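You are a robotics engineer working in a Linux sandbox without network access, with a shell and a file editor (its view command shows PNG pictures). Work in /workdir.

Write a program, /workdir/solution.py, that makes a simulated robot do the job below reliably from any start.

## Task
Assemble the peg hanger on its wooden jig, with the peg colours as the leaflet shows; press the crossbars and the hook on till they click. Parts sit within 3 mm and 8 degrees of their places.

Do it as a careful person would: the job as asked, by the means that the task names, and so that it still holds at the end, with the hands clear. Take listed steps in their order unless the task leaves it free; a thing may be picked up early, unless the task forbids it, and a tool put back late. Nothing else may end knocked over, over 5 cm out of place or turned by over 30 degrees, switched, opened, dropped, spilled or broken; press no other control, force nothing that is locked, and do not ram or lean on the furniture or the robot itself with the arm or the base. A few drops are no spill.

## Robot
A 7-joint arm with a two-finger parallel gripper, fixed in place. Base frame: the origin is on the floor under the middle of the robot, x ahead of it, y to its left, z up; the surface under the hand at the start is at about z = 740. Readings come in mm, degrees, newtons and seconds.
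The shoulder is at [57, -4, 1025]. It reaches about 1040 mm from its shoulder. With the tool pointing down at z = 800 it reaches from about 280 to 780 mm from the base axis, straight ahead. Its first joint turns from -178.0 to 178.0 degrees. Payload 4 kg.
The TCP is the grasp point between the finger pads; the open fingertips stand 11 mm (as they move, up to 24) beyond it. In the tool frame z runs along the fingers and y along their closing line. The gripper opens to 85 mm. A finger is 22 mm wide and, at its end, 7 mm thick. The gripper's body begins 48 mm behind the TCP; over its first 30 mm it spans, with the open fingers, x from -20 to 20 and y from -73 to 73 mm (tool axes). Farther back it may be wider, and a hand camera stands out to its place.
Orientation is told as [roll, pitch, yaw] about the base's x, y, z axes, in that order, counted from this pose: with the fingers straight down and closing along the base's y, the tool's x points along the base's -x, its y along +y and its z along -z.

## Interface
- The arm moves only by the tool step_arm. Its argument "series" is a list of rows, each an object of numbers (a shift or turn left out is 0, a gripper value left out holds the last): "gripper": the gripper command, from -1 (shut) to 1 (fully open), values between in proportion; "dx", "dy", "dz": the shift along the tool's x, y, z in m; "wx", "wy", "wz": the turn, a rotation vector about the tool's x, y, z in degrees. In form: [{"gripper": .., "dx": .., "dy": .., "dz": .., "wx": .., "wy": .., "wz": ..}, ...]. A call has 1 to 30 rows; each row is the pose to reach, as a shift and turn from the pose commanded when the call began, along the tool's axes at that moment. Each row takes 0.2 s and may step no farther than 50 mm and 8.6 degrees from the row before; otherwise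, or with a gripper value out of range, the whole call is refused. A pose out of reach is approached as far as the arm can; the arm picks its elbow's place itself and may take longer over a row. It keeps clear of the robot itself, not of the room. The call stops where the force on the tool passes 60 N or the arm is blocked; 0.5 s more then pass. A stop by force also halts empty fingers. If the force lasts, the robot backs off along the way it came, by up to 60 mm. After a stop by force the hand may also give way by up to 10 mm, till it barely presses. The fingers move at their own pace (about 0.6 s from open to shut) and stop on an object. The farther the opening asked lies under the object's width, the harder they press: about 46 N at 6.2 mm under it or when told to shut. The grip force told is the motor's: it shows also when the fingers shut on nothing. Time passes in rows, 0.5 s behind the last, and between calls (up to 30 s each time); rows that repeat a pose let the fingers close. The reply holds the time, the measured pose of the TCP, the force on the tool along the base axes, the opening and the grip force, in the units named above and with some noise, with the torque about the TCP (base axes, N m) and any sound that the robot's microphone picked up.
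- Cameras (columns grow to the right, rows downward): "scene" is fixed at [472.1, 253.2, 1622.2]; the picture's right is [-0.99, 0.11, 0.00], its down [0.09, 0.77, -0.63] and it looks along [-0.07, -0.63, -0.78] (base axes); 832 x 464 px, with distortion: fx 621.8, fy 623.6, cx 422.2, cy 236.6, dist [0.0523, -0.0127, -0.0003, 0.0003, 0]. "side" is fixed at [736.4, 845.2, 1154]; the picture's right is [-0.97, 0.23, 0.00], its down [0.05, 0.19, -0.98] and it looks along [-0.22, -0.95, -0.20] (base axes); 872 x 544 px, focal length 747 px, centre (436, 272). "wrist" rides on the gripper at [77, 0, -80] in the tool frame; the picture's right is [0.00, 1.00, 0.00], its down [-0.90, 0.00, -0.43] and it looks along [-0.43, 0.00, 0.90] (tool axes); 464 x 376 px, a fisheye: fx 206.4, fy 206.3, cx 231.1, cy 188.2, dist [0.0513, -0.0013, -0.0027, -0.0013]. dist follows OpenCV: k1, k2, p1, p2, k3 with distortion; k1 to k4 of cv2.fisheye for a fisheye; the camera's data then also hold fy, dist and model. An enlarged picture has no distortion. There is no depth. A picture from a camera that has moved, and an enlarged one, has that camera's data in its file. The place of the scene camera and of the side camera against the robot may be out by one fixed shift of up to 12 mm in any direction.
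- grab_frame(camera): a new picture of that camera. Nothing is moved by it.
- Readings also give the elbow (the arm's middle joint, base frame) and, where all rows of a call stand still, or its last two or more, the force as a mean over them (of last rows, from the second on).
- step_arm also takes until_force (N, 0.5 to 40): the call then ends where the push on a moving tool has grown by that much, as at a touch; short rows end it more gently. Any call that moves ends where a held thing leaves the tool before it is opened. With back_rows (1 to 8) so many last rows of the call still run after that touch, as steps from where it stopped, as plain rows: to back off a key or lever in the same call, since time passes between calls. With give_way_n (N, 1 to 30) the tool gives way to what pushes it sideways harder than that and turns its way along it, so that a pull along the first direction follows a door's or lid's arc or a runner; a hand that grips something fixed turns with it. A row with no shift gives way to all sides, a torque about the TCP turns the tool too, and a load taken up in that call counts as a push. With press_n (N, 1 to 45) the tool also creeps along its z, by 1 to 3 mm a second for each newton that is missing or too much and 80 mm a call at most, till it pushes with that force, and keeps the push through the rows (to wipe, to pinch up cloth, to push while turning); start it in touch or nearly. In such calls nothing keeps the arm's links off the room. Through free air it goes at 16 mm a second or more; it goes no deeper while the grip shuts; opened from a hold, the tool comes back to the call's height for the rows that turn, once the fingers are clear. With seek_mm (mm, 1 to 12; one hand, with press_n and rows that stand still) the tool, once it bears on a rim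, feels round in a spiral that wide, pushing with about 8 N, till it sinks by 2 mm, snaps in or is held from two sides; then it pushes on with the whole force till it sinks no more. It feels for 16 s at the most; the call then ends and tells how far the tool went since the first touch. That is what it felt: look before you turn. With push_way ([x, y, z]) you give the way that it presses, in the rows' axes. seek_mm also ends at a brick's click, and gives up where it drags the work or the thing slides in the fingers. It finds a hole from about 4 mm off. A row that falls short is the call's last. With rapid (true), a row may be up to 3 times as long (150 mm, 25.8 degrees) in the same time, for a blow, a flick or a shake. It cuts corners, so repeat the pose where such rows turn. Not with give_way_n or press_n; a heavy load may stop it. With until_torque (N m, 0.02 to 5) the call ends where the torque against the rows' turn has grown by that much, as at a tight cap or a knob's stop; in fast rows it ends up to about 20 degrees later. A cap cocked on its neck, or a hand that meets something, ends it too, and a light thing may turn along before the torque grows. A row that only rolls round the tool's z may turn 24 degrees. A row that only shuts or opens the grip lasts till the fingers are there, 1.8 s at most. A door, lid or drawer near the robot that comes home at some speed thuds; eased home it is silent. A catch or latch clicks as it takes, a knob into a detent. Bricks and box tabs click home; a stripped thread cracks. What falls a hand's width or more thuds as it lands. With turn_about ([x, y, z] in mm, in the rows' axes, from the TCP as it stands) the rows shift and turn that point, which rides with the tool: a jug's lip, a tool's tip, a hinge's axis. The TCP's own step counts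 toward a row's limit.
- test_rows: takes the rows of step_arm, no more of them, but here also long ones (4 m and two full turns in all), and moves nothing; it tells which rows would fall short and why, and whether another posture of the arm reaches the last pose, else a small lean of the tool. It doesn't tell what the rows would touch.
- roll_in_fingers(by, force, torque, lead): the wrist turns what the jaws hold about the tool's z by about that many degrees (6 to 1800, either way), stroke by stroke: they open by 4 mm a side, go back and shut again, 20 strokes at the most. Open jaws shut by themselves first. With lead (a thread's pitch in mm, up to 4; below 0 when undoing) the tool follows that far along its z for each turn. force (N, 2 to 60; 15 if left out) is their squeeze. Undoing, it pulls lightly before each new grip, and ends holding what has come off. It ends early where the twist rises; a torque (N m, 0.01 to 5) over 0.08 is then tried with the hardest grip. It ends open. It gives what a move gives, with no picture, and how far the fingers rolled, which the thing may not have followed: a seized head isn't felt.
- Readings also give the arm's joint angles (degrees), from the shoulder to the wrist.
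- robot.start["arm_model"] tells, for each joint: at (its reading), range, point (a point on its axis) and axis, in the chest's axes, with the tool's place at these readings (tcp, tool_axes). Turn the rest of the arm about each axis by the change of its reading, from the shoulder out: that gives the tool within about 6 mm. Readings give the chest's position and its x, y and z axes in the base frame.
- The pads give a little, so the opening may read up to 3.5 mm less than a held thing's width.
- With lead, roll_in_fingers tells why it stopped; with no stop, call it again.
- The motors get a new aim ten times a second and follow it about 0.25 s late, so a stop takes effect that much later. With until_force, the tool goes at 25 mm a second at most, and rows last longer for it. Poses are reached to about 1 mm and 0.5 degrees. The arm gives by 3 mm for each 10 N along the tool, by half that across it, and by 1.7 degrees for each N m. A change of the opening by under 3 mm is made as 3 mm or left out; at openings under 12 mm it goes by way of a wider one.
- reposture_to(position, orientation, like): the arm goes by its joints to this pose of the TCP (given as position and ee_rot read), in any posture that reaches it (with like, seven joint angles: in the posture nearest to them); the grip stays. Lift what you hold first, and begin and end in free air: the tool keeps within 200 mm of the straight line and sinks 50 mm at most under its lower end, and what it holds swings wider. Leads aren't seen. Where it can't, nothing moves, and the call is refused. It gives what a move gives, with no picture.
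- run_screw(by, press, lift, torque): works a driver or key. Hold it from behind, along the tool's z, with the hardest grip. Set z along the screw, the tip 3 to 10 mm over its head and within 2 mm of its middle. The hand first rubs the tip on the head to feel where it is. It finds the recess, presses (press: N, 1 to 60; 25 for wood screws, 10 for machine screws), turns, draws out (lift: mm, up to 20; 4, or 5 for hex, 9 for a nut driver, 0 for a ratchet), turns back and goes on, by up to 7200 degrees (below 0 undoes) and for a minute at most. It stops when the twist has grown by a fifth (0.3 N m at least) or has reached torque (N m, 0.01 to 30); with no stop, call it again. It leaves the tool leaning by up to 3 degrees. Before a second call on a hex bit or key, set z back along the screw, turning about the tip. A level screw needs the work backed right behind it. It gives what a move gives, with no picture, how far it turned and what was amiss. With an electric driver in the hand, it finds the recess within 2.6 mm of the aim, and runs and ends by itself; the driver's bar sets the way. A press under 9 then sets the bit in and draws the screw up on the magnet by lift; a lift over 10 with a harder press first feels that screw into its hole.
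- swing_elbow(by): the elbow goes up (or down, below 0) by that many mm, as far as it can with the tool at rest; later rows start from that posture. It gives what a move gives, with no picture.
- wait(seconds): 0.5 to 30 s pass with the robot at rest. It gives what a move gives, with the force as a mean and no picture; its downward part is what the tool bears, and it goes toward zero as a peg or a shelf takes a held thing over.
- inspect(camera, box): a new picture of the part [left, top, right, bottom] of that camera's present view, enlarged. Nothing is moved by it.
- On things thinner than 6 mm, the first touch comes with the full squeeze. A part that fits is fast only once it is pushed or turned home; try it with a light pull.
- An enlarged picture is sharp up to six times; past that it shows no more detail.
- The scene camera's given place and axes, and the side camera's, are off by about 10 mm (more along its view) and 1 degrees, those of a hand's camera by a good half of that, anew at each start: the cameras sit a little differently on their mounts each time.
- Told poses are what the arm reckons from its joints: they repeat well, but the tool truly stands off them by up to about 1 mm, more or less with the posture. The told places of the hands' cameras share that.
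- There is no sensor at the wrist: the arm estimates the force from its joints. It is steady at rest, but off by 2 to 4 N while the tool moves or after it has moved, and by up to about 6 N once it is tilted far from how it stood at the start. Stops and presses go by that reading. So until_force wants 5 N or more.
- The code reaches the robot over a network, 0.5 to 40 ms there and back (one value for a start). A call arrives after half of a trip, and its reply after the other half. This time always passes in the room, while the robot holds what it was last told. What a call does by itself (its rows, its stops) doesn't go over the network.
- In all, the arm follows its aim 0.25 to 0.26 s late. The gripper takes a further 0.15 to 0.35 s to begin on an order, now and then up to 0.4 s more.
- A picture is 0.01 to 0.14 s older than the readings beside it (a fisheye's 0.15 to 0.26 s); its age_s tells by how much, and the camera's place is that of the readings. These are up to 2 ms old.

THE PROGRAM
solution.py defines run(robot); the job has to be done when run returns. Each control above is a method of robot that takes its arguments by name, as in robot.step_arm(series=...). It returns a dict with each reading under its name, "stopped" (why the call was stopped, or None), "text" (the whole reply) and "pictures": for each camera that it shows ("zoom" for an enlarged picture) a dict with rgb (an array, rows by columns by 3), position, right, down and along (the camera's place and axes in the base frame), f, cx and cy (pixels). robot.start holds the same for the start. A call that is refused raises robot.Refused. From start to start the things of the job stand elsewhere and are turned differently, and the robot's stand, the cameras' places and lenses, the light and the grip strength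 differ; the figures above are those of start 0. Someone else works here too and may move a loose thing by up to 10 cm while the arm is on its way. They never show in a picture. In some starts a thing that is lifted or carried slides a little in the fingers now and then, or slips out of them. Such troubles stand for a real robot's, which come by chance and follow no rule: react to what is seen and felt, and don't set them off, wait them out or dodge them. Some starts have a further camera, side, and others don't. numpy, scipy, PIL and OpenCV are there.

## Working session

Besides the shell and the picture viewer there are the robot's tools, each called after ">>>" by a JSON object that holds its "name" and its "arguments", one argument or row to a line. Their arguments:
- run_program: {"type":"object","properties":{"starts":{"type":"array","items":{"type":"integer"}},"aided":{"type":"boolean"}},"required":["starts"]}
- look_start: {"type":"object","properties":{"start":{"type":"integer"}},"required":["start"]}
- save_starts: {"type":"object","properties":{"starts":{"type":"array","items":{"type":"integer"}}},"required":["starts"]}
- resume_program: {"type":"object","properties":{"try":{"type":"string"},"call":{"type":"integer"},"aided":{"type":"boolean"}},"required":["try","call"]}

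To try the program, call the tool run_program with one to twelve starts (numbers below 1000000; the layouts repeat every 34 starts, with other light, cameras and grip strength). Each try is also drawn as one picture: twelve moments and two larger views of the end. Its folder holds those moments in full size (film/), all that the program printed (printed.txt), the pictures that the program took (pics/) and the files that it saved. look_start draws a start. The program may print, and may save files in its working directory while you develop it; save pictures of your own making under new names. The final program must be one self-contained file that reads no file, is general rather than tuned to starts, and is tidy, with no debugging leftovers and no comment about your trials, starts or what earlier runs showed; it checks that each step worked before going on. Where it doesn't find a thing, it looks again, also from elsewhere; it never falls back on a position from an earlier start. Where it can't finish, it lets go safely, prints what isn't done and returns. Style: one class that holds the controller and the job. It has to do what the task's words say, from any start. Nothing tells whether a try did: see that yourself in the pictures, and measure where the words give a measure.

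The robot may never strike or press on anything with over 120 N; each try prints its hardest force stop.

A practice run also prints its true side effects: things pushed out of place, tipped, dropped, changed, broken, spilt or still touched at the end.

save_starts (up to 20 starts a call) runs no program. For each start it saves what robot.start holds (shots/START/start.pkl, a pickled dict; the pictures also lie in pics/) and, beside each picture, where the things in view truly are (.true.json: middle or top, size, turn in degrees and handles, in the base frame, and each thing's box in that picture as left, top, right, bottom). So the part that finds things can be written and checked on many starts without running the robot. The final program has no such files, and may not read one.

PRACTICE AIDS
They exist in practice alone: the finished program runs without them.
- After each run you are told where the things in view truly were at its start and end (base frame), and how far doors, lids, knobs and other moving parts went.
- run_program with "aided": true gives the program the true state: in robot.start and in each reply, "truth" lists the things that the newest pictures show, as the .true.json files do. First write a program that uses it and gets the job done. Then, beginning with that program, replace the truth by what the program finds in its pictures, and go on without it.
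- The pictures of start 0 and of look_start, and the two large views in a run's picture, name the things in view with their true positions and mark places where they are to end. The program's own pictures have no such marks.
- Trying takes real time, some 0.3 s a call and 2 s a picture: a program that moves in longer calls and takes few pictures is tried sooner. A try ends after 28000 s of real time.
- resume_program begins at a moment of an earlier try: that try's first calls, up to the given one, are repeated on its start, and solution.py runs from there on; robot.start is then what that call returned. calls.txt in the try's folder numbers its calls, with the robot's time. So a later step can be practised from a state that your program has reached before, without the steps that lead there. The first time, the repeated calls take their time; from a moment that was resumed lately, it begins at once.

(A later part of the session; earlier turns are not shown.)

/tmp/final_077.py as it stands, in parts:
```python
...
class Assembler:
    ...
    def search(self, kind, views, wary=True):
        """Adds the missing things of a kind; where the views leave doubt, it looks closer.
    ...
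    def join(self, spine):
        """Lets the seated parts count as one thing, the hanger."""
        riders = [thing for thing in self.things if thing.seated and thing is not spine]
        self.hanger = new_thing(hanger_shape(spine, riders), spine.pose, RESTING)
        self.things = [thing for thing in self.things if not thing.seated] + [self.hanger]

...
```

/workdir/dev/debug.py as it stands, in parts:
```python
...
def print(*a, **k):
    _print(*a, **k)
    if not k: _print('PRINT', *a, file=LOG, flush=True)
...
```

View /workdir/v/a.png

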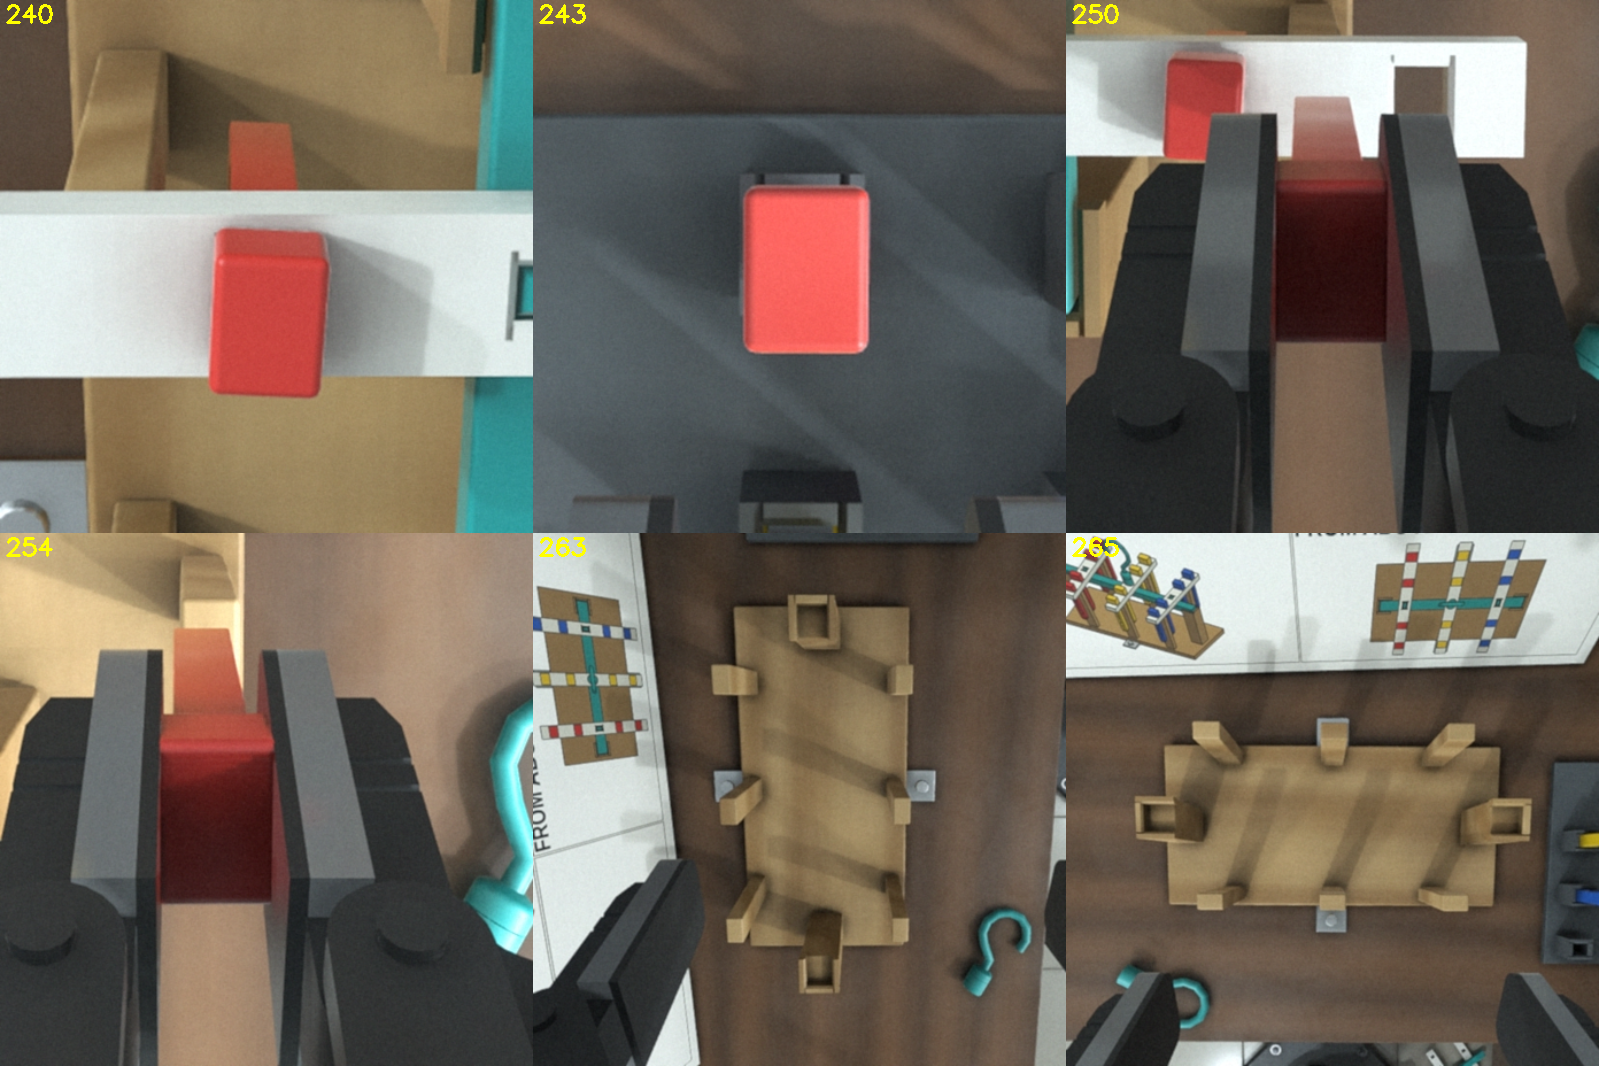

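```bash
cd /workdir; for r in 051_start409 061_start448; do echo == $r; ls runs/$r | grep -v snap | tr '\n' ' '; echo; n=$(grep -n "PRINT" runs/$r/log.txt | grep -v "calls" | head -8); echo "$n" | cut -c1-160; done; cat dev/gauges.py | head -30; cat dev/resume.py; cat dev/build.py
```

```text
== 051_start409
calls.txt film film.png fits.pkl log.txt pics printed.txt rec.pkl solution.py world.pkl 
91:PRINT the fingers have missed the hook
174:PRINT the fingers have missed the hook
274:PRINT TESTDROP spine [92 -13 131]
276:PRINT the arm was stopped on its way (test)
430:PRINT TESTDROP crossbar [273 54 114]
432:PRINT the arm was stopped on its way (test)
580:PRINT the crossbar is not where it should be
613:PRINT the hanger is not to be seen
== 061_start448
calls.txt film film.png fit128.jpg fit129.jpg fit130.jpg fit131.jpg fit132.jpg fit133.jpg fit134.jpg fit135.jpg fit136.jpg fit137.jpg fit138.jpg fit139.jpg fit140.jpg fit141.jpg fit142.jpg fit143.jpg fit144.jpg fit145.jpg fit146.jpg fit147.jpg fit148.jpg fit149.jpg fit150.jpg fit151.jpg fit152.jpg fit153.jpg fit154.jpg fit155.jpg fit156.jpg fit160.jpg fit161.jpg fit162.jpg fit163.jpg fit235.jpg fit236.jpg fit313.jpg fit314.jpg fit317.jpg fit318.jpg fit319.jpg fit320.jpg fit392.jpg fit393.jpg fit465.jpg fit466.jpg fit467.jpg fit468.jpg fit469.jpg fit470.jpg fit471.jpg fit472.jpg fit473.jpg fit476.jpg fit477.jpg fit478.jpg fit479.jpg fit551.jpg fit552.jpg fit626.jpg fit627.jpg fit628.jpg fit629.jpg fit64.jpg fit65.jpg fit66.jpg fit67.jpg fit68.jpg fit69.jpg fit70.jpg fit701.jpg fit702.jpg fit71.jpg fit72.jpg fit73.jpg fit74.jpg fit776.jpg fit777.jpg fit778.jpg fit779.jpg fit909.jpg fit910.jpg fit983.jpg fit984.jpg fits.pkl log.txt pics printed.txt rec.pkl solution.py world.pkl 
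170:PRINT the arm was stopped on its way (stopped in row 1: the held thing left the tool; the commanded pose is now the measured one)
372:PRINT the peg does not touch the crossbar
426:PRINT a red peg is out of its seat
520:PRINT the arm was stopped on its way (stopped in row 6: the held thing left the tool; the commanded pose is now the measured one)
797:PRINT the red peg is not where it should be
956:PRINT there is no way to take the yellow peg
1098:PRINT there is no way to take the yellow peg
1191:PRINT there is no way to take the spine
import sys,glob,re
for r in sorted(sum((glob.glob(f'runs/{a}*') for a in sys.argv[1:]),[])):
    L=open(r+'/log.txt').read().split('\n'); out=[]
    for k,l in enumerate(L):
        if 'INSERT' in l and 'peg' in l:
            for x in L[k+1:k+9]:
                if 'left the tool' in x: out.append('LEFT'); break
                m=re.search(r'uf \[\S+ +\S+ +(\S+)\] psi (\S+) lean (\S+)',x)
                if m: out.append(m[1]+('' if int(m[3])<2 else f'(l{m[3]})')); break
    print(r[5:],*out)
"""python dev/resume.py SNAPFILE MAIN.py : dev build with that snapshot embedded as SNAP"""
import sys,base64,zlib,subprocess
blob=base64.b64encode(zlib.compress(open(sys.argv[1],'rb').read())).decode()
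open('/tmp/main.py','w').write(f'SNAP = "{blob}"\n'+open(sys.argv[2]).read())
subprocess.run([sys.executable,'dev/build.py','dev','/tmp/main.py'])
import sys,glob
src=''.join(open(f).read() for f in sorted(glob.glob('src/*.py')))
mode=sys.argv[1] if len(sys.argv)>1 else 'dev'
if mode!='final':
    src+=open('dev/debug.py').read()
    src+=open(sys.argv[2]).read() if len(sys.argv)>2 else 'def MAIN(job): job.run()\n'
compile(src,'solution.py','exec'); open('solution.py','w').write(src); print(len(src.split('\n')),'lines')
import ast,builtins,re
tree=ast.parse(src); names=set(dir(builtins))
for n in ast.walk(tree):
    if isinstance(n,ast.Name) and isinstance(n.ctx,ast.Store): names.add(n.id)
    elif isinstance(n,(ast.FunctionDef,ast.ClassDef)): names.add(n.name)
    elif isinstance(n,ast.arg): names.add(n.arg)
    elif isinstance(n,ast.alias): names.add((n.asname or n.name).split('.')[0])
    elif isinstance(n,ast.ExceptHandler): names.add(n.name)
print('unknown names',{n.id for n in ast.walk(tree) if isinstance(n,ast.Name)}-names)
attrs={n.attr for n in ast.walk(tree) if isinstance(n,ast.Attribute) and isinstance(n.value,ast.Name) and n.value.id=='self'}
have={n.attr for n in ast.walk(tree) if isinstance(n,ast.Attribute) and isinstance(n.ctx,ast.Store)}|names
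print('unknown attrs',attrs-have)
```

```bash
cd /workdir; sed -n 566,581p runs/051_start409/log.txt | cut -c1-260; echo; sed -n 360,373p runs/061_start448/log.txt | cut -c1-260; cat dev/debug.py
```

```text
#280  step11 g21 [-225.4 50.9 147.4] psi 180 lean 0 err [-0.1 0.1 0.4] 0.3 F [0 -1 0] op 20.5  
#281  fit315 red peg v1 sup 0.85 [-225.5 50.6 6][-0 0 -0] d [-0 -0.2 0] [0 -0 0.3]
#282  step3  [-225.3 51.1 137.6] psi -180 lean 0 err [0.1 0.5 0.6] 0.3 F [-2 -1 0] op 20.5  
#283  step18 uf [-225.6 50.8 76.9] psi -180 lean 0 err [-0.2 0.2 -0.1] 0.3 F [0 0 2] op 20.5  
#284  step3 g0 [-225.6 50.8 77] psi -180 lean 0 err [-0.2 0.2 0] 0.3 F [0 0 2] op 12.1  
#285  step7  [-225.5 50.2 116.8] psi -180 lean 0 err [-0.1 -0.5 -0.2] 0.3 F [1 0 -1] op 12.1  
#285 INSERT red peg
#286  step14  [74.9 -50.4 174.5] psi -180 lean 0 err [0.1 -0.4 -0.5] 0.2 F [-1 0 -1] op 11.5  
#287  fit316 red peg v1 sup 0.94 [0.1 -0.1 71.3][-179.8 0 0] d [-0.1 -0.1 0.2] [0.4 0.1 -0]
#288  step3  [74.9 -49.7 167.5] psi -180 lean 0 err [-0 0 -0.7] 0.3 F [0 -1 0] op 11.5  
#289  step16 uf [75.4 -50.3 158.4] psi -180 lean 0 err [0.4 -0.5 11.2] 0.2 F [1 -1 0] op 12.1 stopped in row 9: the force on the tool chang ["stopped in row 9: the force on the tool changed by as much as was asked; the commanded pose now lies on the row's line
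#290  step3  [74.5 -49.5 165.2] psi -180 lean 0 err [0 0.3 1.8] 0.1 F [1 1 -2] op 12.1  
#291  fit317 red peg v1 sup 0.13 [0.2 1.5 70.4][179.6 0.2 0.1] d [-0.2 1 -0] [-0.4 -0 0.1]
#291  fit346 crossbar v1 sup 0.00 [75 0 80][-0 -0 -90] d [0 0 0] [0 0 0]
PRINT the crossbar is not where it should be
#292  step9  [74.3 -49.4 224.4] psi -180 lean 0 err [-0.2 0.1 -0.8] 0.0 F [0 0 0] op 12.1  

#240 PICK yellow peg [-185 10.1 6][0 -0 0] site [0 0 62] w 12 side -1 tilt 0 0 0 cost 0 -> [0 -68 51][0 0 0]
#241  step10 g21 [-185.2 9.8 147.1] psi 180 lean 0 err [-0.2 -0.2 0.1] 0.1 F [0 -2 -1] op 19.7  
#242  fit155 yellow peg v1 sup 0.74 [-185 9.8 6][0 -0 -0] d [-0 -0.3 0] [-0 -0 -0.1]
#243  step3  [-184.5 9.8 137.7] psi 180 lean 0 err [0.5 0.1 0.7] 0.1 F [0 -1 1] op 19.7  
#244  step18 uf [-185.2 9.9 77] psi 180 lean 0 err [-0.2 0.2 -0] 0.1 F [0 0 0] op 19.7  
#245  step3 g0 [-185.3 10 77.1] psi 180 lean 0 err [-0.3 0.3 0.1] 0.1 F [0 0 1] op 11.6  
#246  step7  [-185 9.9 117.6] psi 180 lean 0 err [0.1 0.2 0.6] 0.1 F [0 -2 0] op 11.6  
#246 INSERT yellow peg
#247  step11  [0.1 -50 174.6] psi 180 lean 0 err [0.4 0 -0.5] 0.0 F [1 -1 1] op 11.6  
#248  fit156 yellow peg v1 sup 0.94 [0.3 0.2 71][-179.9 -0.1 -0.1] d [0 0.3 -0.1] [0.1 -0.1 0]
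#249  step3  [0.1 -49.9 167.4] psi 180 lean 0 err [0.4 -0.2 -0.6] 0.1 F [0 -1 1] op 11.6  
#250  step16 uf [-0.6 -49.7 146.8] psi 180 lean 0 err [-0.3 -0 -0.2] 0.1 F [1 -1 1] op 8.2  
PRINT the peg does not touch the crossbar
#251  step8  [-0.8 -49.5 207] psi 180 lean 0 err [-0.2 0.2 0.2] 0.0 F [1 0 0] op 8.2  


# ================================================================ development only
import sys, pickle, time, os, traceback
np.set_printoptions(suppress=True, linewidth=200, precision=2, formatter={'float_kind': lambda v: f'{v:.1f}'.replace('.0', '').replace('-0 ', '0 '), 'int_kind': str})
class Rec:
    def __init__(s, r):
        s.r, s.start, s.Refused, s.f, s.n, s.np = r, r.start, r.Refused, open('rec.pkl', 'wb'), 0, 0
        if 'wrist' not in r.start.get('pictures', {}): s.start = dict(r.start, pictures=r.grab_frame(camera='wrist')['pictures'])
        s.save('start', {}, s.start)
    def save(s, name, kw, o):
        o = dict(o)
        if 'pictures' in o: o['pictures'] = {k: dict(p, rgb=cv2.imencode('.png', p['rgb'])[1]) for k, p in o['pictures'].items()}
        pickle.dump((name, kw, o), s.f); s.f.flush()
    def __getattr__(s, name):
        def call(**kw):
            o = getattr(s.r, name)(**kw); s.n += 1; s.save(name, kw, o); return o
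        return call
def fmt(m): return f'{np.round(m[:3,3],1)}{np.round(turn_of(m),1)}'
def tfmt(m): return f'{np.round(m[:3,3],1)} psi {angle(Y,m[:3,1],Z):.0f} lean {slant(m[:3,2],-Z):.0f}'
NAMED = {'RESTING': RESTING, 'LOOSE': LOOSE, **{k.name: k for k in [JIG, RACK, LEAFLET] + [p[0] for p in PARTS.values()]}}
class Pk(pickle.Pickler):
    def persistent_id(s, o): return next((n for n, v in NAMED.items() if v is o), None)
class Unpk(pickle.Unpickler):
    def persistent_load(s, n): return NAMED[n]
def restore(job, blob):
    import base64, io, zlib
    vars(job).update(Unpk(io.BytesIO(zlib.decompress(base64.b64decode(blob)))).load()); job.note(job.robot.start)
def carry_on(job, survey=False):
    """runs the rest of the job from a restored state"""
    steps = job.steps or job.all_steps
    if survey: job.steps = steps; return job.run()
    job.steps = []; job.find_jig = lambda: None; job.read_leaflet = lambda: None; job.steps_for = lambda c: steps
    def first(): del job.survey
    job.survey = first; job.run()
class Dev(Assembler):
    nfit = 0; save_fits = True
    def log(s, *a): print(f'#{s.robot.n}', *a, file=LOG, flush=True)
    def drive(s, poses, opening=None, **o):
        r = super().drive(poses, opening, **o); t = s.text
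        extra = [l for l in t.split('\n') if l.split(':')[0] not in ('clock','position','ee_rot','wrist_force','wrist_torque','opening','finger_force','joint angles','elbow','chest position','chest axes','mean force',"joints allow a turn about the tool's z of")]
        s.log(f' step{len(poses)}', ('' if opening is None else f'g{opening:.0f}') + ('uf' if o else ''), tfmt(s.tool), 'err', np.round(s.tool[:3,3]-poses[-1][:3,3],1), round(norm(turn_of(inv(s.tool)@poses[-1])),1), 'F', np.round(s.last['wrist_force']).astype(int), 'op', s.opening, (r or '')[:45], extra or '')
        return r
    def pick(s, thing, plan):
        s.log('PICK', thing.kind.name, fmt(thing.pose), 'site', plan.site.at.round(), 'w', plan.site.width, 'side', plan.side, 'tilt', plan.tilt, plan.skew, plan.lean, 'cost', round(plan.cost), '->', fmt(getattr(plan, 'target', np.eye(4)))); super().pick(thing, plan)
    def insert(s, step, seat):
        s.log('INSERT', step.kind.name); t = super().insert(step, seat); s.log('  in at', fmt(inv(t) @ s.tool @ s.grip)); return t
    def snap(s, tag):
        state = {k: v for k, v in vars(s).items() if k not in ('robot', 'last', 'text') and not callable(v)}
        with open(f'snap{s.robot.n}.pkl', 'wb') as f: Pk(f).dump(state)
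    def assemble(s):
        try: return super().assemble()
        except Exception: print(' < '.join(f'{f.name}:{f.lineno}' for f in traceback.extract_tb(sys.exc_info()[2])[::-1])); raise
    def do(s, step):
        step.tries -= 1; s.snap('do'); step.tries += 1; super().do(step)
    def press_home(s, *a): s.log('PRESS_HOME'); super().press_home(*a)
    def straighten(s, *a): s.log('STRAIGHTEN', np.round(s.joints)); super().straighten(*a)
    def put_back(s, *a): s.log('PUT_BACK'); super().put_back(*a)
    def join(s, *a): s.log('JOIN'); super().join(*a)
    def shove(s, thing, a, b, p):
        s.log('SHOVE', thing.kind.name, 'rake' if s.held else 'fingers', middle_of(thing).round(), thing.pose[:3,2].round(1), tfmt(a), (b-a)[:3,3].round(), '->', p.round()); t = super().shove(thing, a, b, p); s.log('  SHOVED to', middle_of(t).round(), t.pose[:3,2].round(1)); return t
    def move_aside(s, *a, **k): s.snap("aside"); super().move_aside(*a, **k)
    def review(s, *a): s.log('REVIEW'); s.snap('review'); super().review(*a)
    def set_down(s, *a): s.log('SET_DOWN'); super().set_down(*a)
    def survey(s, *a):
        s.log('SURVEY'); super().survey(*a)
        if not os.path.exists('world.pkl'): pickle.dump((s.table, s.leaflet, s.rack, s.fixtures, [(t.kind.name, t.pose) for t in s.things], s.origin, s.mount, s.shoulder), open('world.pkl', 'wb'))
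        for t in s.things:
            if not t.seated and ('peg' not in t.kind.name or abs(t.pose[2,2]) < 0.99): s.log('  found', t.kind.name, fmt(t.pose))
    def note(s, reply):
        s.text = reply['text']; s.last = reply; return super().note(reply)
    def fit(s, kind, guess, views, spread, screens, reach=5.0, axes=np.eye(4), calibrate=False):
        m, sup = super().fit(kind, guess, views, spread, screens, reach, axes, calibrate)
        s.nfit += 1
        if spread is SLID: return m, sup
        if len(views) == 1:
            v = views[0]
            with open('fits.pkl', 'ab') as f: pickle.dump((s.nfit, kind.name, guess, dict(vars(v), maps={}, rgb=cv2.imencode('.png', (v.rgb / s.balance).round().astype(np.uint8))[1]), s.balance, spread, screens, reach, axes, s.mount), f)
        s.log(f' fit{s.nfit} {kind.name} v{len(views)} sup {sup:.2f}', fmt(inv(axes) @ m), 'd', np.round(apply(inv(axes) @ m, kind.middle) - apply(inv(axes) @ guess, kind.middle), 1), np.round(turn_of(inv(axes) @ m @ inv(guess) @ axes), 1))
        if s.save_fits and len(views) <= 2:
            v = views[-1]; im = v.rgb[:, :, ::-1].clip(0, 255).astype(np.uint8).copy(); p, sp, n = s.outline(kind, m, v, screens)
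            if len(sp):
                o, g = s.edges(v, kind.colour, sp, n, 3)
                for (x, y), gg in zip(sp, g & (abs(o) < 1.5)): cv2.circle(im, (int(round(x)), int(round(y))), 0 if gg else 1, (0, 255, 0) if gg else (255, 0, 255), -1)
            cv2.imwrite(f'{OUT}fit{s.nfit}.jpg', im)
        return m, sup
OUT = ''
_print = print
def print(*a, **k):
    _print(*a, **k)
    if not k: _print('PRINT', *a, file=LOG, flush=True)
def run(robot):
    global LOG
    LOG = open('log.txt', 'w'); job = Dev(Rec(robot)); t = time.process_time()
    try: MAIN(job)
    except Exception: print(' < '.join(f'{f.name}:{f.lineno}' for f in traceback.extract_tb(sys.exc_info()[2])[:1:-1]), repr(sys.exc_info()[1]))
    print('calls', job.robot.n, 'cpu', round(time.process_time() - t), 'clock', job.last['clock'])
```

```bash
cd /workdir; cat > solution.py <<'E'
def run(robot):
    print(robot.start["text"])
    for k in range(2):
        r = robot.grab_frame(camera="scene")
        print([(t.get("name"), t.get("middle")) for t in r.get("truth", []) if "spine" in str(t)], r.get("heard"))
        print(robot.wait(seconds=0.5).get("heard"))
E
```

```text
(no output)
```

>>> {"name": "resume_program", "arguments": {
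  "try": "079_start504",
  "call": 218,
  "aided": true
}}

```text
start 504: the program ran to its end; ended at 420 s after 4 calls; force stops 1, the hardest at 60 N; side effects: ph spine on the floor; ph bar1 on the floor; ph red1 on the floor; ph red2 on the floor; ph red4 on the floor; ph bar2 on the floor; picture: runs/080_start504/film.png
truly, at the start (base frame, mm): hanger spine middle [776.0, -345.0, 754.0], turned -40.0 degrees; red peg middle [272.0, -626.0, 779.0], turned -135.0 degrees; red peg middle [272.0, -569.0, 779.0], turned -135.0 degrees; red peg middle [244.0, -711.0, 779.0], turned -135.0 degrees; red peg middle [244.0, -654.0, 779.0], turned -135.0 degrees; yellow peg middle [188.0, -654.0, 779.0], turned -135.0 degrees; yellow peg middle [329.0, -626.0, 779.0], turned -135.0 degrees; yellow peg middle [244.0, -597.0, 779.0], turned -135.0 degrees; yellow peg middle [273.0, -682.0, 779.0], turned -135.0 degrees; blue peg middle [301.0, -654.0, 779.0], turned -135.0 degrees; blue peg middle [216.0, -626.0, 779.0], turned -135.0 degrees; blue peg middle [301.0, -597.0, 779.0], turned -135.0 degrees; blue peg middle [216.0, -682.0, 779.0], turned -135.0 degrees; white crossbar middle [589.0, -382.0, 744.0], turned -149.0 degrees; white crossbar middle [385.0, -422.0, 744.0], turned 128.0 degrees; white crossbar middle [618.0, -276.0, 744.0], turned -133.0 degrees
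truly, at the end (base frame, mm): hanger spine middle [-159.0, -308.0, 15.0], turned -94.0 degrees; red peg middle [-186.0, -231.0, 33.0], turned -95.0 degrees; red peg middle [-221.0, -228.0, 33.0], turned -94.0 degrees; red peg middle [483.0, -414.0, 870.0], turned -135.0 degrees; red peg middle [-120.0, -236.0, 33.0], turned -95.0 degrees; yellow peg middle [188.0, -654.0, 779.0], turned -135.0 degrees; yellow peg middle [329.0, -626.0, 779.0], turned -135.0 degrees; yellow peg middle [244.0, -597.0, 779.0], turned -135.0 degrees; yellow peg middle [273.0, -682.0, 779.0], turned -135.0 degrees; blue peg middle [301.0, -654.0, 779.0], turned -135.0 degrees; blue peg middle [216.0, -626.0, 779.0], turned -135.0 degrees; blue peg middle [301.0, -597.0, 779.0], turned -135.0 degrees; blue peg middle [216.0, -682.0, 779.0], turned -135.0 degrees; white crossbar middle [-165.0, -383.0, 10.0], turned -94.0 degrees; white crossbar middle [-153.0, -233.0, 20.0], turned 86.0 degrees; white crossbar middle [-159.0, -308.0, 15.0], turned -95.0 degrees
clock: 417.4
position: [486.9, -410.4, 902.5]
ee_rot: [0.1, 20.1, 45.0]
wrist_force: [0.4, 0.3, 0.5]
wrist_torque: [0.03, -0.02, -0.06]
opening: 11.6
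finger_force: 38.4
joint angles: [-27.8, 47.9, 12.9, 63.9, 10.9, 72.3, -101.8]
elbow: [334.0, -151.0, 1306.0]
joints allow a turn about the tool's z of: [110.0, -300.0]
chest position: [0.1, -0.0, 1024.9]
chest axes: [[1.0, 0.0, -0.0001], [0.0, 1.0, 0.0], [0.0001, 0.0, 1.0]]
stops so far: 1, the hardest at 60 N
stopped in row 12: the force on the tool passed its limit at 60 N (the readings are from after the stop); the commanded pose is now the measured one
[('hanger spine', None)] None
thud, thud, thud
[('hanger spine', None)] None
None
```

```bash
cd /workdir; cp /tmp/final_077.py solution.py; cat > /tmp/g.py <<'E'
import sys,glob,re,numpy as np
np.set_printoptions(suppress=True,linewidth=220,precision=1)
def vec(s): return np.array(s.split(),float)
rows=[]
for r in sorted(glob.glob('runs/0[5-7]*')):
    try: L=open(r+'/log.txt').read().split('\n')
    except: continue
    out=[]
    for k,l in enumerate(L):
        if 'PICK' in l: pk=l
        if 'INSERT' in l and 'peg' in l:
            seg=L[k+1:k+10]; f=[x for x in seg if ' fit' in x and 'peg v1' in x]; t=[x for x in seg if ' uf ' in x]
            if len(f)<2 or not t or 'changed' not in t[0] and 'chan' not in t[0]: continue
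            a,b=[re.search(r'sup (\S+) \[(.*?)\]\[(.*?)\] d \[(.*?)\] \[(.*?)\]',x) for x in f[:2]]
            p=re.search(r'peg \[(.*?)\]\[(.*?)\] site \[(.*?)\] w (\S+) side (\S+) tilt (\S+)',pk)
            tz=vec(re.search(r'uf \[(.*?)\]',t[0])[1])
            dz=vec(b[2])[2]-vec(a[2])[2]
            rows.append((r[5:],dz,vec(a[4]),vec(a[5]),vec(p[1])[2],p[6],tz,float(a[1]),vec(b[2])[0]-vec(a[2])[0],p[4]))
import pickle; pickle.dump(rows,open('/tmp/g.pkl','wb'))
last=None
for r in sorted({x[0] for x in rows})[-60:]:
    R=[x for x in rows if x[0]==r]
    print(r,' '.join(f'{x[1]:.1f}'+(f'({x[2][2]:.1f})' if abs(x[2][2])>0.6 else '')+('*' if x[4]<5 else '')+('t' if x[5]!='0' else '') for x in R))
E
python /tmp/g.py
```

```text
060_start433 -0.3 -0.4 -0.4 -1.4(1.3) 0.2 0.1 -0.1 -0.1 0.2 0.0 0.4 0.1
060_start434 -0.1 0.1 -0.9(1.2) -0.8(0.7) 0.2 0.1 0.5 0.1 0.0 0.2 -0.1 -0.1
060_start435 -1.5(1.9)t -0.3 -0.7(1.5) 0.5 -1.5(1.5)t 0.1 -0.2 -0.5 -2.0(1.7)t 0.3 0.3 0.4(-1.0)
060_start436 -1.4(1.7)t -0.4 -1.2(1.1) -0.3t -0.9(1.1)t 0.4 -0.3 -0.6t -1.4(1.4)t -0.1 0.3 0.5
061_start437 -1.5(1.3)t -0.1 0.0 -0.1 -1.2(1.4)t 0.6(-0.8) 0.1 0.4 -1.6(1.5)t 0.1 0.5 0.3
061_start438 -0.1 0.6 -0.7(1.0) -0.1t 0.4 0.2 0.1 0.8 0.3 0.2 -0.1 -0.1
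061_start439 -0.2 -0.4 -0.1 -0.7(0.7) 0.2 0.0 0.1 0.3 0.8 0.1 0.3 0.0
061_start440 -1.6(1.5)t -0.2 -0.2 -0.6t -2.3(2.1)t 0.6(-0.9) 0.0 -0.3t -1.6(1.4)t 0.7 0.3 0.0
061_start441 -1.3(1.1)t 0.0 -0.1 -0.9(1.1)t -1.1(1.3)t -0.1 0.3 0.8 -1.2(1.3)t 1.0(-0.7) 0.0 0.6
061_start442 -0.4 -0.2 -0.2 0.1 0.0 -0.7 -0.2 0.0 0.2 -0.2 0.1 0.6
061_start443 -0.2 0.3 0.6 0.4 0.3 0.3 0.2 0.4 0.5(-0.8) 0.8 0.6 0.4
061_start444 -0.1 0.1 -0.7(1.2) 0.1 1.0(-0.8) 0.2 0.4 0.1 0.4 -0.3 0.5 0.2
061_start445 -0.1 0.4(-0.9) 0.0 0.2 0.7 0.2 0.6 0.3 0.5 0.5 0.2 0.9(-0.7)
061_start446 -1.5(1.5)t -0.2 -0.2 -0.6t -1.5(1.6)t 0.0 0.1 0.6 -2.2(2.3)t 0.5 0.2
061_start447 -0.2 -0.2 -0.4 -0.6 -0.8(0.8) 0.2 -0.4 0.3 0.4 0.1 0.1 -0.5
061_start448 -0.2 -0.2 0.6 -0.8(0.7) -0.5*
062_start446 0.5*
063_start448 -0.6* 0.6 0.5 0.2 -0.5* 0.2 0.7 0.7 -0.5*
064_start400 -0.7(0.9) -0.2 -0.3 -0.3 0.0 0.1 0.0 0.0 0.1 0.0 0.2 0.3
064_start402 -1.6(1.7)t 0.1 -0.5t -0.3* -2.0(1.9)t 0.4 -0.5 -0.7t -1.9(1.9)t -0.1(1.5) 0.5
064_start403 -1.1(1.6)t -1.2(1.1) 0.6 0.2 -1.9(1.9)t 2.0 0.3 0.3 -1.6(1.8)t 0.2 0.5 -0.2
064_start404 0.0 0.3* -0.1 -0.2t 0.6 -0.6* 0.4 0.0 0.6 0.1 0.1 0.7(-0.7)
064_start405 -0.3 -0.5 -0.4 -1.0(1.2) 0.2 0.1 0.2 0.2 -0.1 0.3 -0.2 -0.1*
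064_start406 -1.4(1.7)t -0.7(0.7) 0.9(-1.0) -2.1(1.9)*
064_start407 -2.2(2.1)t 0.7(3.5) 0.5 0.0t -1.5(1.6)t 0.2 -0.1 0.4(-0.7) -1.6(1.5)t 0.2
064_start408 0.8(-0.9) 0.0 -0.5(0.8) 0.4 -0.1 0.6 0.1 -0.1* 0.5 0.4 -1.2(1.3) 0.2
065_start406 -1.3(1.5)t 0.1 -0.8(1.0)t -0.5* -1.6(1.6)*t 0.6 -0.1 0.0
066_start407 -0.3* 0.3*
067_start402 -0.1*
068_start449 -0.6 -0.4 0.3 -0.8(-0.7) 0.0 0.5 0.4 0.2* 0.8(-0.8) 0.1 -0.4 0.3
068_start450 0.1 -0.6 -0.8(1.0) -0.3 -0.1 0.4 0.1 0.4 0.5 0.1 0.7 0.3
068_start451 0.1 -0.6 -0.4 -0.3 0.7 0.2 0.5 0.4 1.2 0.8 -0.1 0.5
068_start452 -1.0(1.2) -1.5(1.3) -0.7 -0.6 0.4 0.3 0.1 0.6 0.2 0.0 0.4 0.1
068_start453 -0.7 -0.1 0.3 -0.4(0.9) -0.1 0.1 0.2 -0.9(1.1) 0.2 0.2 -1.1(1.3) 0.5
068_start454 -1.6(1.5)t -0.3 -0.2 -0.4t -1.2(1.2)t 0.1 0.3 -1.6(1.4)t -1.4(2.9)t 0.5 1.0(-1.0) -0.3
068_start455 0.3 0.3 -0.4 -1.3(1.3) 0.3 0.0 1.0(-0.8) -0.3 0.0 0.2 0.6 0.3
068_start456 0.2 -1.1(1.3) 0.4 -0.7(0.8) -0.1 0.0 0.0 -0.7(0.8) 0.4 0.5 -0.2 0.6
068_start457 0.4 -0.2(0.7) 0.0 -0.1 1.0 0.9(-0.7) -0.3 0.1 0.7 0.6 0.3 0.5
068_start458 -1.7(1.7)t -1.4(1.2) 0.0 -0.4t -2.1(2.1)t 0.5 -0.3 0.8 -1.9(1.7)t -0.1 0.3 -0.1
068_start459 -0.8(1.0) -0.8(0.8) -0.4(0.8) -0.4(0.8) 0.2 0.0 0.2 -0.4 0.5(-0.7) 0.1 -0.9(1.0) 0.5
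068_start460 -0.8 -0.6(2.2) 0.1 -0.1(1.9) 0.3 0.0 -0.1 0.0 0.4 -0.3 0.1 0.6
071_start463 -1.7(1.8)t 0.5 0.3 0.4 -0.8(3.2)t 0.6 0.0 0.4 -1.9(1.9)t 0.4 0.4 0.4
071_start465 0.5 0.5 -1.0(1.2) 0.1 0.5 0.0 0.4 0.0 0.1 0.2 0.2 0.6
074_start479 0.2* 0.0*
075_start410 -1.0(1.3) 0.2 -1.5(1.5) -1.5(1.2)* 0.2 0.8 -0.3 -0.1 -0.1 0.7 0.6 0.9
075_start411 0.6 0.6(-0.7) -0.9(0.7) -0.3 0.2 -0.1 0.4 0.1* 0.6 0.7(-1.0) 0.0 0.0*
075_start412 -1.5(1.5)t -0.8(0.7) -0.3 -0.4* -1.2(1.3)t -0.6(1.7) -0.2 -0.8(1.1) -1.8(2.1)*t 0.4 0.1(1.2) 0.3
075_start413 -0.3 -0.8(0.7) 1.2* 0.1* -0.4(0.9)* 2.0 0.2 0.3 0.4* 0.5 0.7(-0.7) -0.1 0.3 -1.1(1.2)* -1.2(1.4)* -0.3* 0.2* -1.0(0.9)* -1.1(1.0)* 0.3* -0.3* -0.5*
075_start414 0.1 0.1 -0.2 0.0 0.4 0.6 0.2 -0.6(0.9)* 1.3(-1.1) 0.7 0.1* -1.3(1.7)*
075_start415 -1.4(1.4) -0.5(0.7) 0.3* -0.6* -0.2* 0.2 0.2 0.3 0.4 0.7 -0.4 0.1
075_start416 -0.8(0.9) -0.4 0.9(1.0) -1.2(1.0)* 0.3 0.7 0.9(-0.8) 0.1* 0.3 -0.9(0.9) 0.6 0.3
075_start417 -0.4 -1.2(1.1) -0.1 -0.5* 0.3 0.3 -1.0(0.9) 0.5 -0.4 0.8(0.7) 0.6 0.2
076_start413 0.1 -0.5 -0.2 0.0* 0.5 0.4 -0.2 0.3* 0.4 -0.2 0.4 0.6
076_start418 -0.5(0.7) -0.2 0.1 -0.6(0.9)* 0.5 0.5 0.3 -0.2 0.2 -0.8(0.8) 0.1 0.2
076_start419 -0.2 -0.3 -0.7(1.0) 0.3* 0.2 0.1 -0.2 0.6 0.7 1.0(-1.4) 0.3* 0.3*
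076_start420 -1.7(1.9)t 0.3 -0.7(0.7) -1.0(0.9)t -1.6(1.9)t 0.9(-0.7) 0.4 -1.1(1.0)t -2.0(2.1)t 0.3 0.3 0.3*
076_start421 0.2 0.0 -0.2 -0.7(0.8)* -0.2 0.6 0.2 -0.1 0.6 -0.3 0.6 0.2(0.9)
076_start422 -0.3 -0.2 -0.6 -0.4* 0.3 0.2 -0.7 0.7 0.8(-0.7) 0.2 0.4
076_start423 -1.0(1.2) -1.2(1.2) -0.5 -0.4(0.7)* 0.2 -1.3(1.3) 0.0 0.0* 0.2 0.3 0.3 1.1(-1.1)*
076_start424 -1.1(1.3)t -0.1 -0.1 -0.4* -1.4(1.5)t 0.2 -1.0(0.7) 0.3* -1.3(1.3)t 0.3 -0.1 0.0*
```

```bash
cd /workdir; cat >> /tmp/g.py <<'E'
print()
R=[x for x in rows if x[0]>='056']
e=np.array([x[1]+x[2][2] for x in R]); print(len(e),'median',np.median(e),'pct',np.percentile(e,[0.5,2,16,50,84,98,99.5]))
for name,sel in (('rack',lambda x:x[4]>5),('table',lambda x:x[4]<5),('tilt',lambda x:x[5]!='0'),('w16',lambda x:x[9]!='12')):
    v=np.array([x[1]+x[2][2] for x in R if sel(x)]); print(name,len(v),np.percentile(v,[0,2,16,50,84,98,100]) if len(v) else '')
runs=sorted({x[0] for x in R}); print('run medians',np.round([np.median([x[1]+x[2][2] for x in R if x[0]==r]) for r in runs],1))
print('outliers')
for x,v in zip(R,e):
    if abs(v-0.1)>0.9: print(x[0],round(v,1),'d',x[2],x[3],'sup',x[7],'tilt',x[5],'z0',x[4],'x2',round(x[8],1),x[6])
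D=np.array([[*x[2],*x[3]] for x,v in zip(R,e) if abs(v-0.1)<=0.9]); print(np.percentile(D,[0,1,16,50,84,99,100],axis=0))
E
python /tmp/g.py | sed -n '/^$/,$p'
```

```text
901 median 0.09999999999999148 pct [-0.5 -0.3 -0.1  0.1  0.3  0.8  1.8]
rack 836 [-1.5 -0.3 -0.1  0.1  0.3  1.   4.2]
table 65 [-0.3 -0.3 -0.1  0.1  0.3  0.6  0.6]
tilt 86 [-0.3 -0.2 -0.1  0.   0.2  0.8  2.4]
w16 66 [-0.3 -0.3 -0.1  0.   0.3  1.2  2.4]
run medians [ 0.  -0.   0.  -0.   0.1  0.1  0.1  0.1  0.1 -0.   0.1  0.1 -0.   0.1 -0.1  0.1  0.1  0.1 -0.1  0.1  0.1  0.  -0.  -0.   0.1  0.1  0.  -0.   0.1  0.   0.2  0.2  0.   0.  -0.   0.   0.   0.   0.1  0.   0.1  0.  -0.
 -0.   0.1  0.   0.2  0.2 -0.1 -0.   0.1  0.1  0.   0.1 -0.   0.1  0.1  0.1 -0.   0.1 -0.   0.1  0.1  0.2  0.2  0.1  0.1  0.2  0.2  0.   0.1  0.   0.1  0.1  0.1  0.1  0.1  0.   0.1  0.1]
outliers
059_start417 1.1 d [0.  0.  1.5] [ 0.  -0.2 -0. ] sup 0.96 tilt 0 z0 6.0 x2 0.1 [ 74.6 -50.6 160.3]
059_start421 1.4 d [0.1 0.1 0.5] [0.1 0.1 0. ] sup 0.94 tilt 0 z0 6.0 x2 -0.6 [-75.2 -50.  159.8]
060_start431 2.5 d [0.  0.4 2.4] [ 0.  -0.6  0.1] sup 0.95 tilt 0 z0 6.0 x2 0.7 [ 74.2  50.1 161.7]
064_start402 1.4 d [0.3 0.2 1.5] [-0.1 -0.3  0. ] sup 0.95 tilt 0 z0 6.0 x2 0.6 [-75.7 -50.2 160.7]
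064_start403 2.4 d [0.1 0.3 0.4] [0.1 0.1 0. ] sup 0.94 tilt 0 z0 6.0 x2 -0.6 [  0.6 -49.5 161.6]
064_start407 4.2 d [0.6 0.2 3.5] [-0.  -0.3  0. ] sup 0.96 tilt 0 z0 6.0 x2 0.2 [ 73.6 -50.2 163.5]
068_start449 -1.5 d [-0.2 -0.2 -0.7] [ 0.9 -0.1 -0. ] sup 0.94 tilt 0 z0 6.0 x2 0.2 [ 75.1  50.5 157.8]
068_start451 1.4 d [0.2 0.1 0.2] [0.1 0.  0. ] sup 0.93 tilt 0 z0 6.0 x2 -0.6 [-75.3 -49.6 160.8]
068_start454 1.5 d [-0.2  0.2  2.9] [-0.   0.1 -0.1] sup 0.88 tilt 10 z0 6.0 x2 0.1 [-74.9 -47.9 162.1]
068_start460 1.6 d [-0.2  0.3  2.2] [ 0.2 -0.2  0. ] sup 0.89 tilt 0 z0 6.0 x2 0.8 [ 74.7 -49.8 160.5]
068_start460 1.8 d [0.1 0.4 1.9] [ 0.1 -0.3  0. ] sup 0.88 tilt 0 z0 6.0 x2 0.9 [ 74.2  51.2 161.3]
071_start463 2.4 d [-0.   0.1  3.2] [ 0.  -0.3  0.1] sup 0.92 tilt 4 z0 6.0 x2 0.5 [ -0.1 -49.6 161.6]
075_start412 1.1 d [0.1 0.1 1.7] [ 0.1 -0.4  0. ] sup 0.95 tilt 0 z0 6.0 x2 0.9 [  1.3 -50.7 159.9]
075_start412 1.3 d [0.2 0.2 1.2] [ 0.1 -0.3  0. ] sup 0.89 tilt 0 z0 6.0 x2 0.4 [-75.7  51.  160.7]
075_start413 1.7 d [-0.1 -0.2 -0.3] [ 0.3 -0.1 -0. ] sup 0.94 tilt 0 z0 6.0 x2 -1.0 [ -0.  -50.7 160.6]
075_start416 1.9 d [0.  0.3 1. ] [-0.2 -0.2  0.1] sup 0.88 tilt 0 z0 6.0 x2 0.4 [ 74.9  50.5 160.9]
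075_start417 1.5 d [0.2 0.2 0.7] [-0.   0.1  0. ] sup 0.94 tilt 0 z0 6.0 x2 -0.5 [-75.  -49.8 160.3]
076_start421 1.1 d [0.  0.1 0.9] [-0.  -0.4 -0. ] sup 0.88 tilt 0 z0 6.0 x2 -0.3 [-75.1  49.6 160.6]
[[-1.  -0.6 -1.4 -0.7 -0.6 -0.8]
 [-0.8 -0.4 -0.9 -0.5 -0.4 -0.4]
 [-0.2 -0.1 -0.4 -0.1 -0.2  0. ]
 [-0.1  0.   0.   0.3 -0.1  0. ]
 [ 0.1  0.3  0.8  0.5  0.   0.1]
 [ 0.3  0.5  1.9  0.8  0.1  0.3]
 [ 0.5  0.7  2.4  1.1  0.3  0.6]]
```

```bash
cd /workdir; cat >> /tmp/g.py <<'E'
print('TIP')
k=33*np.pi/180
T=np.array([[x[2][0]+x[3][1]*k,x[2][1]-x[3][0]*k,x[2][2]] for x in R]); n=np.linalg.norm(T,axis=1)
for th in (1.2,1.4,1.6,1.8,2.0): print(th,(n>th).mean().round(3),'missed',sorted(np.round(e[(n<=th)&(abs(e-0.1)>0.9)],1).tolist()))
E
python /tmp/g.py | sed -n '/^TIP/,$p'; sed -n 380,625p runs/079_start503/calls.txt | awk 'NR>1{d=$2-p; printf "%s:%.1f%s ", $1,d,substr($4,1,1)} {p=$2}' | cut -c1-1500; echo;  paste <(grep inspect runs/079_start503/calls.txt | awk '{print $1}') <(ls runs/079_start503/pics | grep zoom.png | sed 's/_zoom.png//' | sort -n) | awk '$1>375{printf "%s=%s ",$1,$2}' | cut -c1-700
```

```text
TIP
1.2 0.122 missed [-1.5, 1.1, 1.4, 1.4, 1.5, 1.7, 1.9, 2.4]
1.4 0.089 missed [-1.5, 1.1, 1.3, 1.4, 1.4, 1.5, 1.7, 1.9, 2.4]
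1.6 0.059 missed [-1.5, 1.1, 1.1, 1.3, 1.4, 1.4, 1.4, 1.5, 1.7, 1.9, 2.4]
1.8 0.046 missed [-1.5, 1.1, 1.1, 1.1, 1.3, 1.4, 1.4, 1.4, 1.5, 1.7, 1.9, 2.4]
2.0 0.027 missed [-1.5, 1.1, 1.1, 1.1, 1.3, 1.4, 1.4, 1.4, 1.5, 1.7, 1.8, 1.9, 2.4]
381:0.0i 382:1.2s 383:2.9s 384:1.2s 385:0.0i 386:1.1s 387:1.1s 388:1.2s 389:2.3s 390:3.7s 391:1.3s 392:1.9s 393:0.0i 394:3.3s 395:0.0i 396:1.2s 397:3.9s 398:1.5s 399:2.0s 400:2.7s 401:0.0i 402:1.2s 403:2.7s 404:1.1s 405:0.0i 406:1.2s 407:2.3s 408:3.7s 409:1.5s 410:1.9s 411:0.0i 412:2.9s 413:0.0i 414:1.2s 415:3.9s 416:1.5s 417:1.9s 418:3.0s 419:0.0i 420:1.1s 421:2.7s 422:1.1s 423:0.0i 424:1.2s 425:1.9s 426:0.0i 427:1.4s 428:0.0i 429:3.7s 430:1.5s 431:2.0s 432:0.0i 433:8.5s 434:1.9s 435:0.0i 436:1.2s 437:3.9s 438:1.5s 439:1.9s 440:4.4s 441:5.3s 442:1.3s 443:0.9s 444:1.6s 445:2.1s 446:32.3s 447:1.9s 448:0.0i 449:2.1s 450:0.0i 451:2.1s 452:0.0i 453:1.9s 454:0.0i 455:2.4s 456:0.0i 457:2.0s 458:0.0i 459:2.3s 460:0.0i 461:1.8s 462:0.0i 463:2.3s 464:0.0i 465:31.7s 466:4.4s 467:0.0i 468:2.1s 469:0.0i 470:2.0s 471:0.0i 472:2.0s 473:0.0i 474:2.4s 475:0.0i 476:1.9s 477:0.0i 478:2.4s 479:0.0i 480:1.7s 481:0.0i 482:2.3s 483:0.0i 484:31.7s 485:4.5s 486:0.0i 487:2.1s 488:0.0i 489:2.1s 490:0.0i 491:1.9s 492:0.0i 493:2.4s 494:0.0i 495:2.0s 496:0.0i 497:2.4s 498:0.0i 499:1.7s 500:0.0i 501:2.4s 502:0.0i 503:31.7s 504:4.4s 505:0.0i 506:2.1s 507:0.0i 508:2.0s 509:0.0i 510:2.0s 511:0.0i 512:2.4s 513:0.0i 514:2.0s 515:0.0i 516:2.4s 517:0.0i 518:1.8s 519:0.0i 520:2.3s 521:0.1i 522:31.7s 523:4.4s 524:0.0i 525:2.1s 526:0.0i 527:2.0s 528:0.0i 529:2.0s 530:0.0i 531:2.4s 532:0.0i 533:2.0s 534:0.0i 535:2.4s 536:0.0i 537:1.8s 538:0.0i 539:2.3s 540:0.0i 541:31.7s 542:4.4s 543:0.0i 544:2.1s 545:0.0i 546:2.1s 

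381=420 385=424 393=433 395=435 401=441 405=445 411=452 413=454 419=460 423=464 426=467 428=469 432=473 435=477 448=491 450=493 452=495 454=497 456=499 458=501 460=503 462=505 464=507 467=511 469=513 471=515 473=517 475=519 477=521 479=523 481=525 483=527 486=531 488=533 490=535 492=537 494=539 496=541 498=543 500=545 502=547 505=551 507=553 509=555 511=557 513=559 515=561 517=563 519=565 521=567 524=571 526=573 528=575 530=577 532=579 534=581 536=583 538=585 540=587 543=590 545=592 547=595 549=597 551=599 553=601 555=603 557=605 559=607 562=610 564=612 566=614 568=616 570=618 572=620 574=623 576=625 578=627 580=629 582=631 584=633 586=635 588=637 590=639 592=641 594=643 596=645 598=647 600=
```

View /workdir/runs/079_start503/film.png

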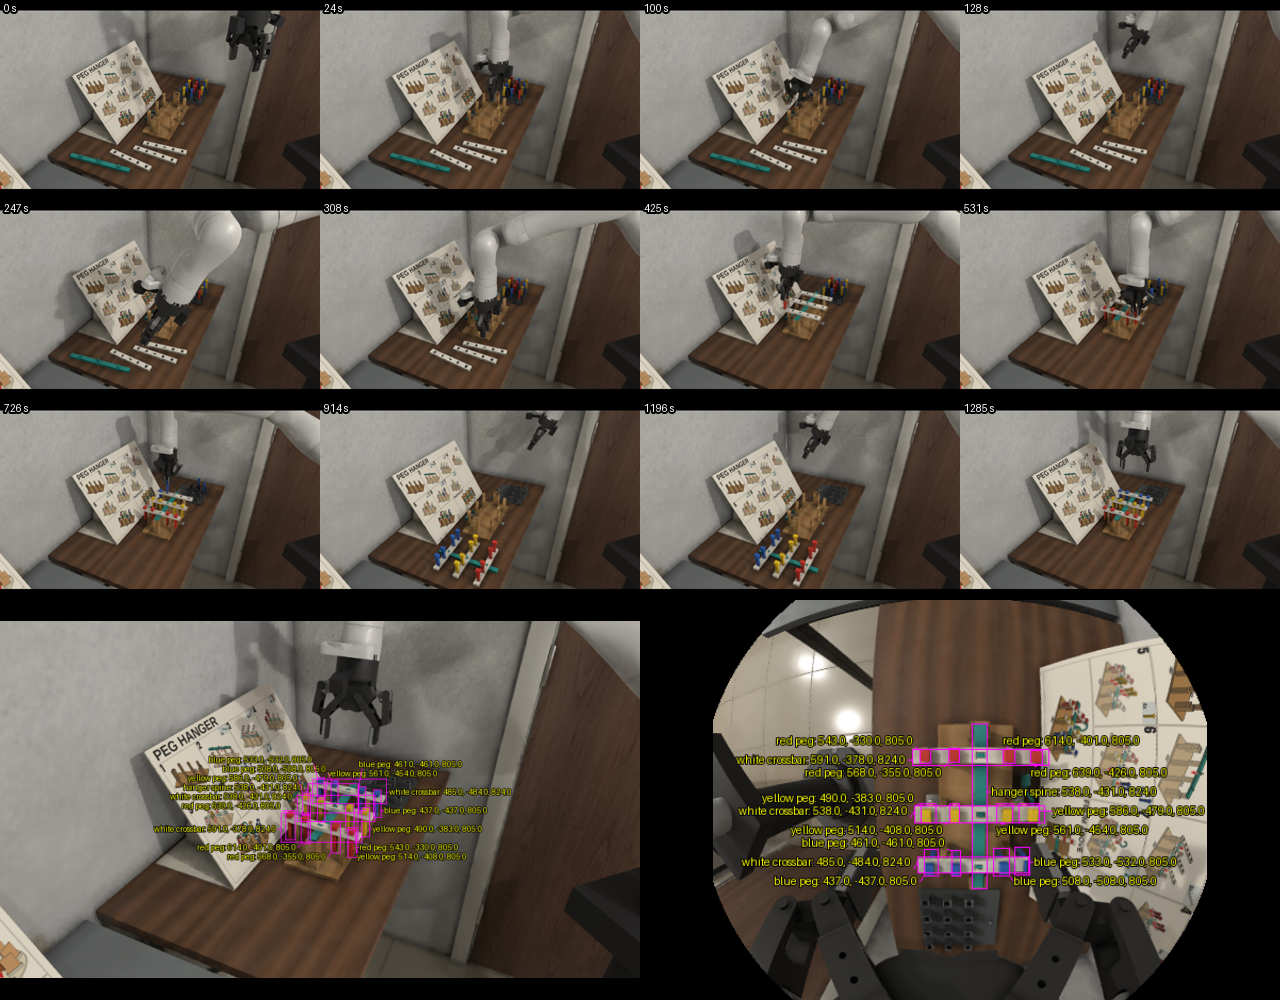

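```bash
cd /workdir; sed -n 36,130p runs/079_start503/calls.txt | awk 'NR>1{d=$2-p; printf "%s:%.1f%s ", $1,d,substr($4,1,1)} {p=$2}'; echo; paste <(grep inspect runs/079_start503/calls.txt | awk '{print $1}') <(ls runs/079_start503/pics | grep zoom.png | sed 's/_zoom.png//' | sort -n) | awk '$1<135{printf "%s=%s ",$1,$2}'
```

```text
37:0.0i 38:12.3s 39:0.0i 40:34.4s 41:0.0i 42:1.2s 43:3.9s 44:1.7s 45:1.5s 46:2.3s 47:4.4s 48:0.0i 49:2.1s 50:0.0i 51:2.0s 52:0.0i 53:2.0s 54:0.0i 55:2.4s 56:0.0i 57:2.0s 58:0.0i 59:2.1s 60:0.0i 61:1.8s 62:0.0i 63:2.3s 64:0.0i 65:34.3s 66:0.0i 67:1.2s 68:3.9s 69:1.2s 70:1.5s 71:2.1s 72:4.4s 73:0.0i 74:2.1s 75:0.0i 76:2.0s 77:0.0i 78:2.0s 79:0.0i 80:2.4s 81:0.0i 82:2.0s 83:0.0i 84:2.3s 85:0.0i 86:1.8s 87:0.0i 88:2.3s 89:0.0i 90:34.5s 91:0.0i 92:1.2s 93:3.9s 94:1.5s 95:1.3s 96:2.3s 97:4.4s 98:0.0i 99:2.1s 100:0.0i 101:2.0s 102:0.0i 103:2.0s 104:0.0i 105:2.3s 106:0.0i 107:2.0s 108:0.0i 109:2.4s 110:0.0i 111:1.7s 112:0.0i 113:2.3s 114:0.0i 115:12.5s 116:0.0i 117:1.1s 118:1.1s 119:4.2s 120:1.5s 121:1.9s 122:5.4s 123:1.1s 124:0.0i 125:0.7i 126:1.1s 127:2.3s 128:2.2s 129:0.7s 130:1.5s 
3=004 5=006 7=009 9=011 11=014 13=016 15=019 17=021 19=024 21=027 23=029 25=031 27=034 29=036 31=038 33=041 35=043 37=045 39=048 41=051 48=060 50=062 52=064 54=067 56=069 58=071 60=074 62=076 64=078 66=081 73=089 75=091 77=093 79=096 81=098 83=100 85=102 87=104 89=107 91=110 98=118 100=120 102=122 104=124 106=126 108=128 110=130 112=133 114=135 116=138 124=147 125=148 132=155 134=158 
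```

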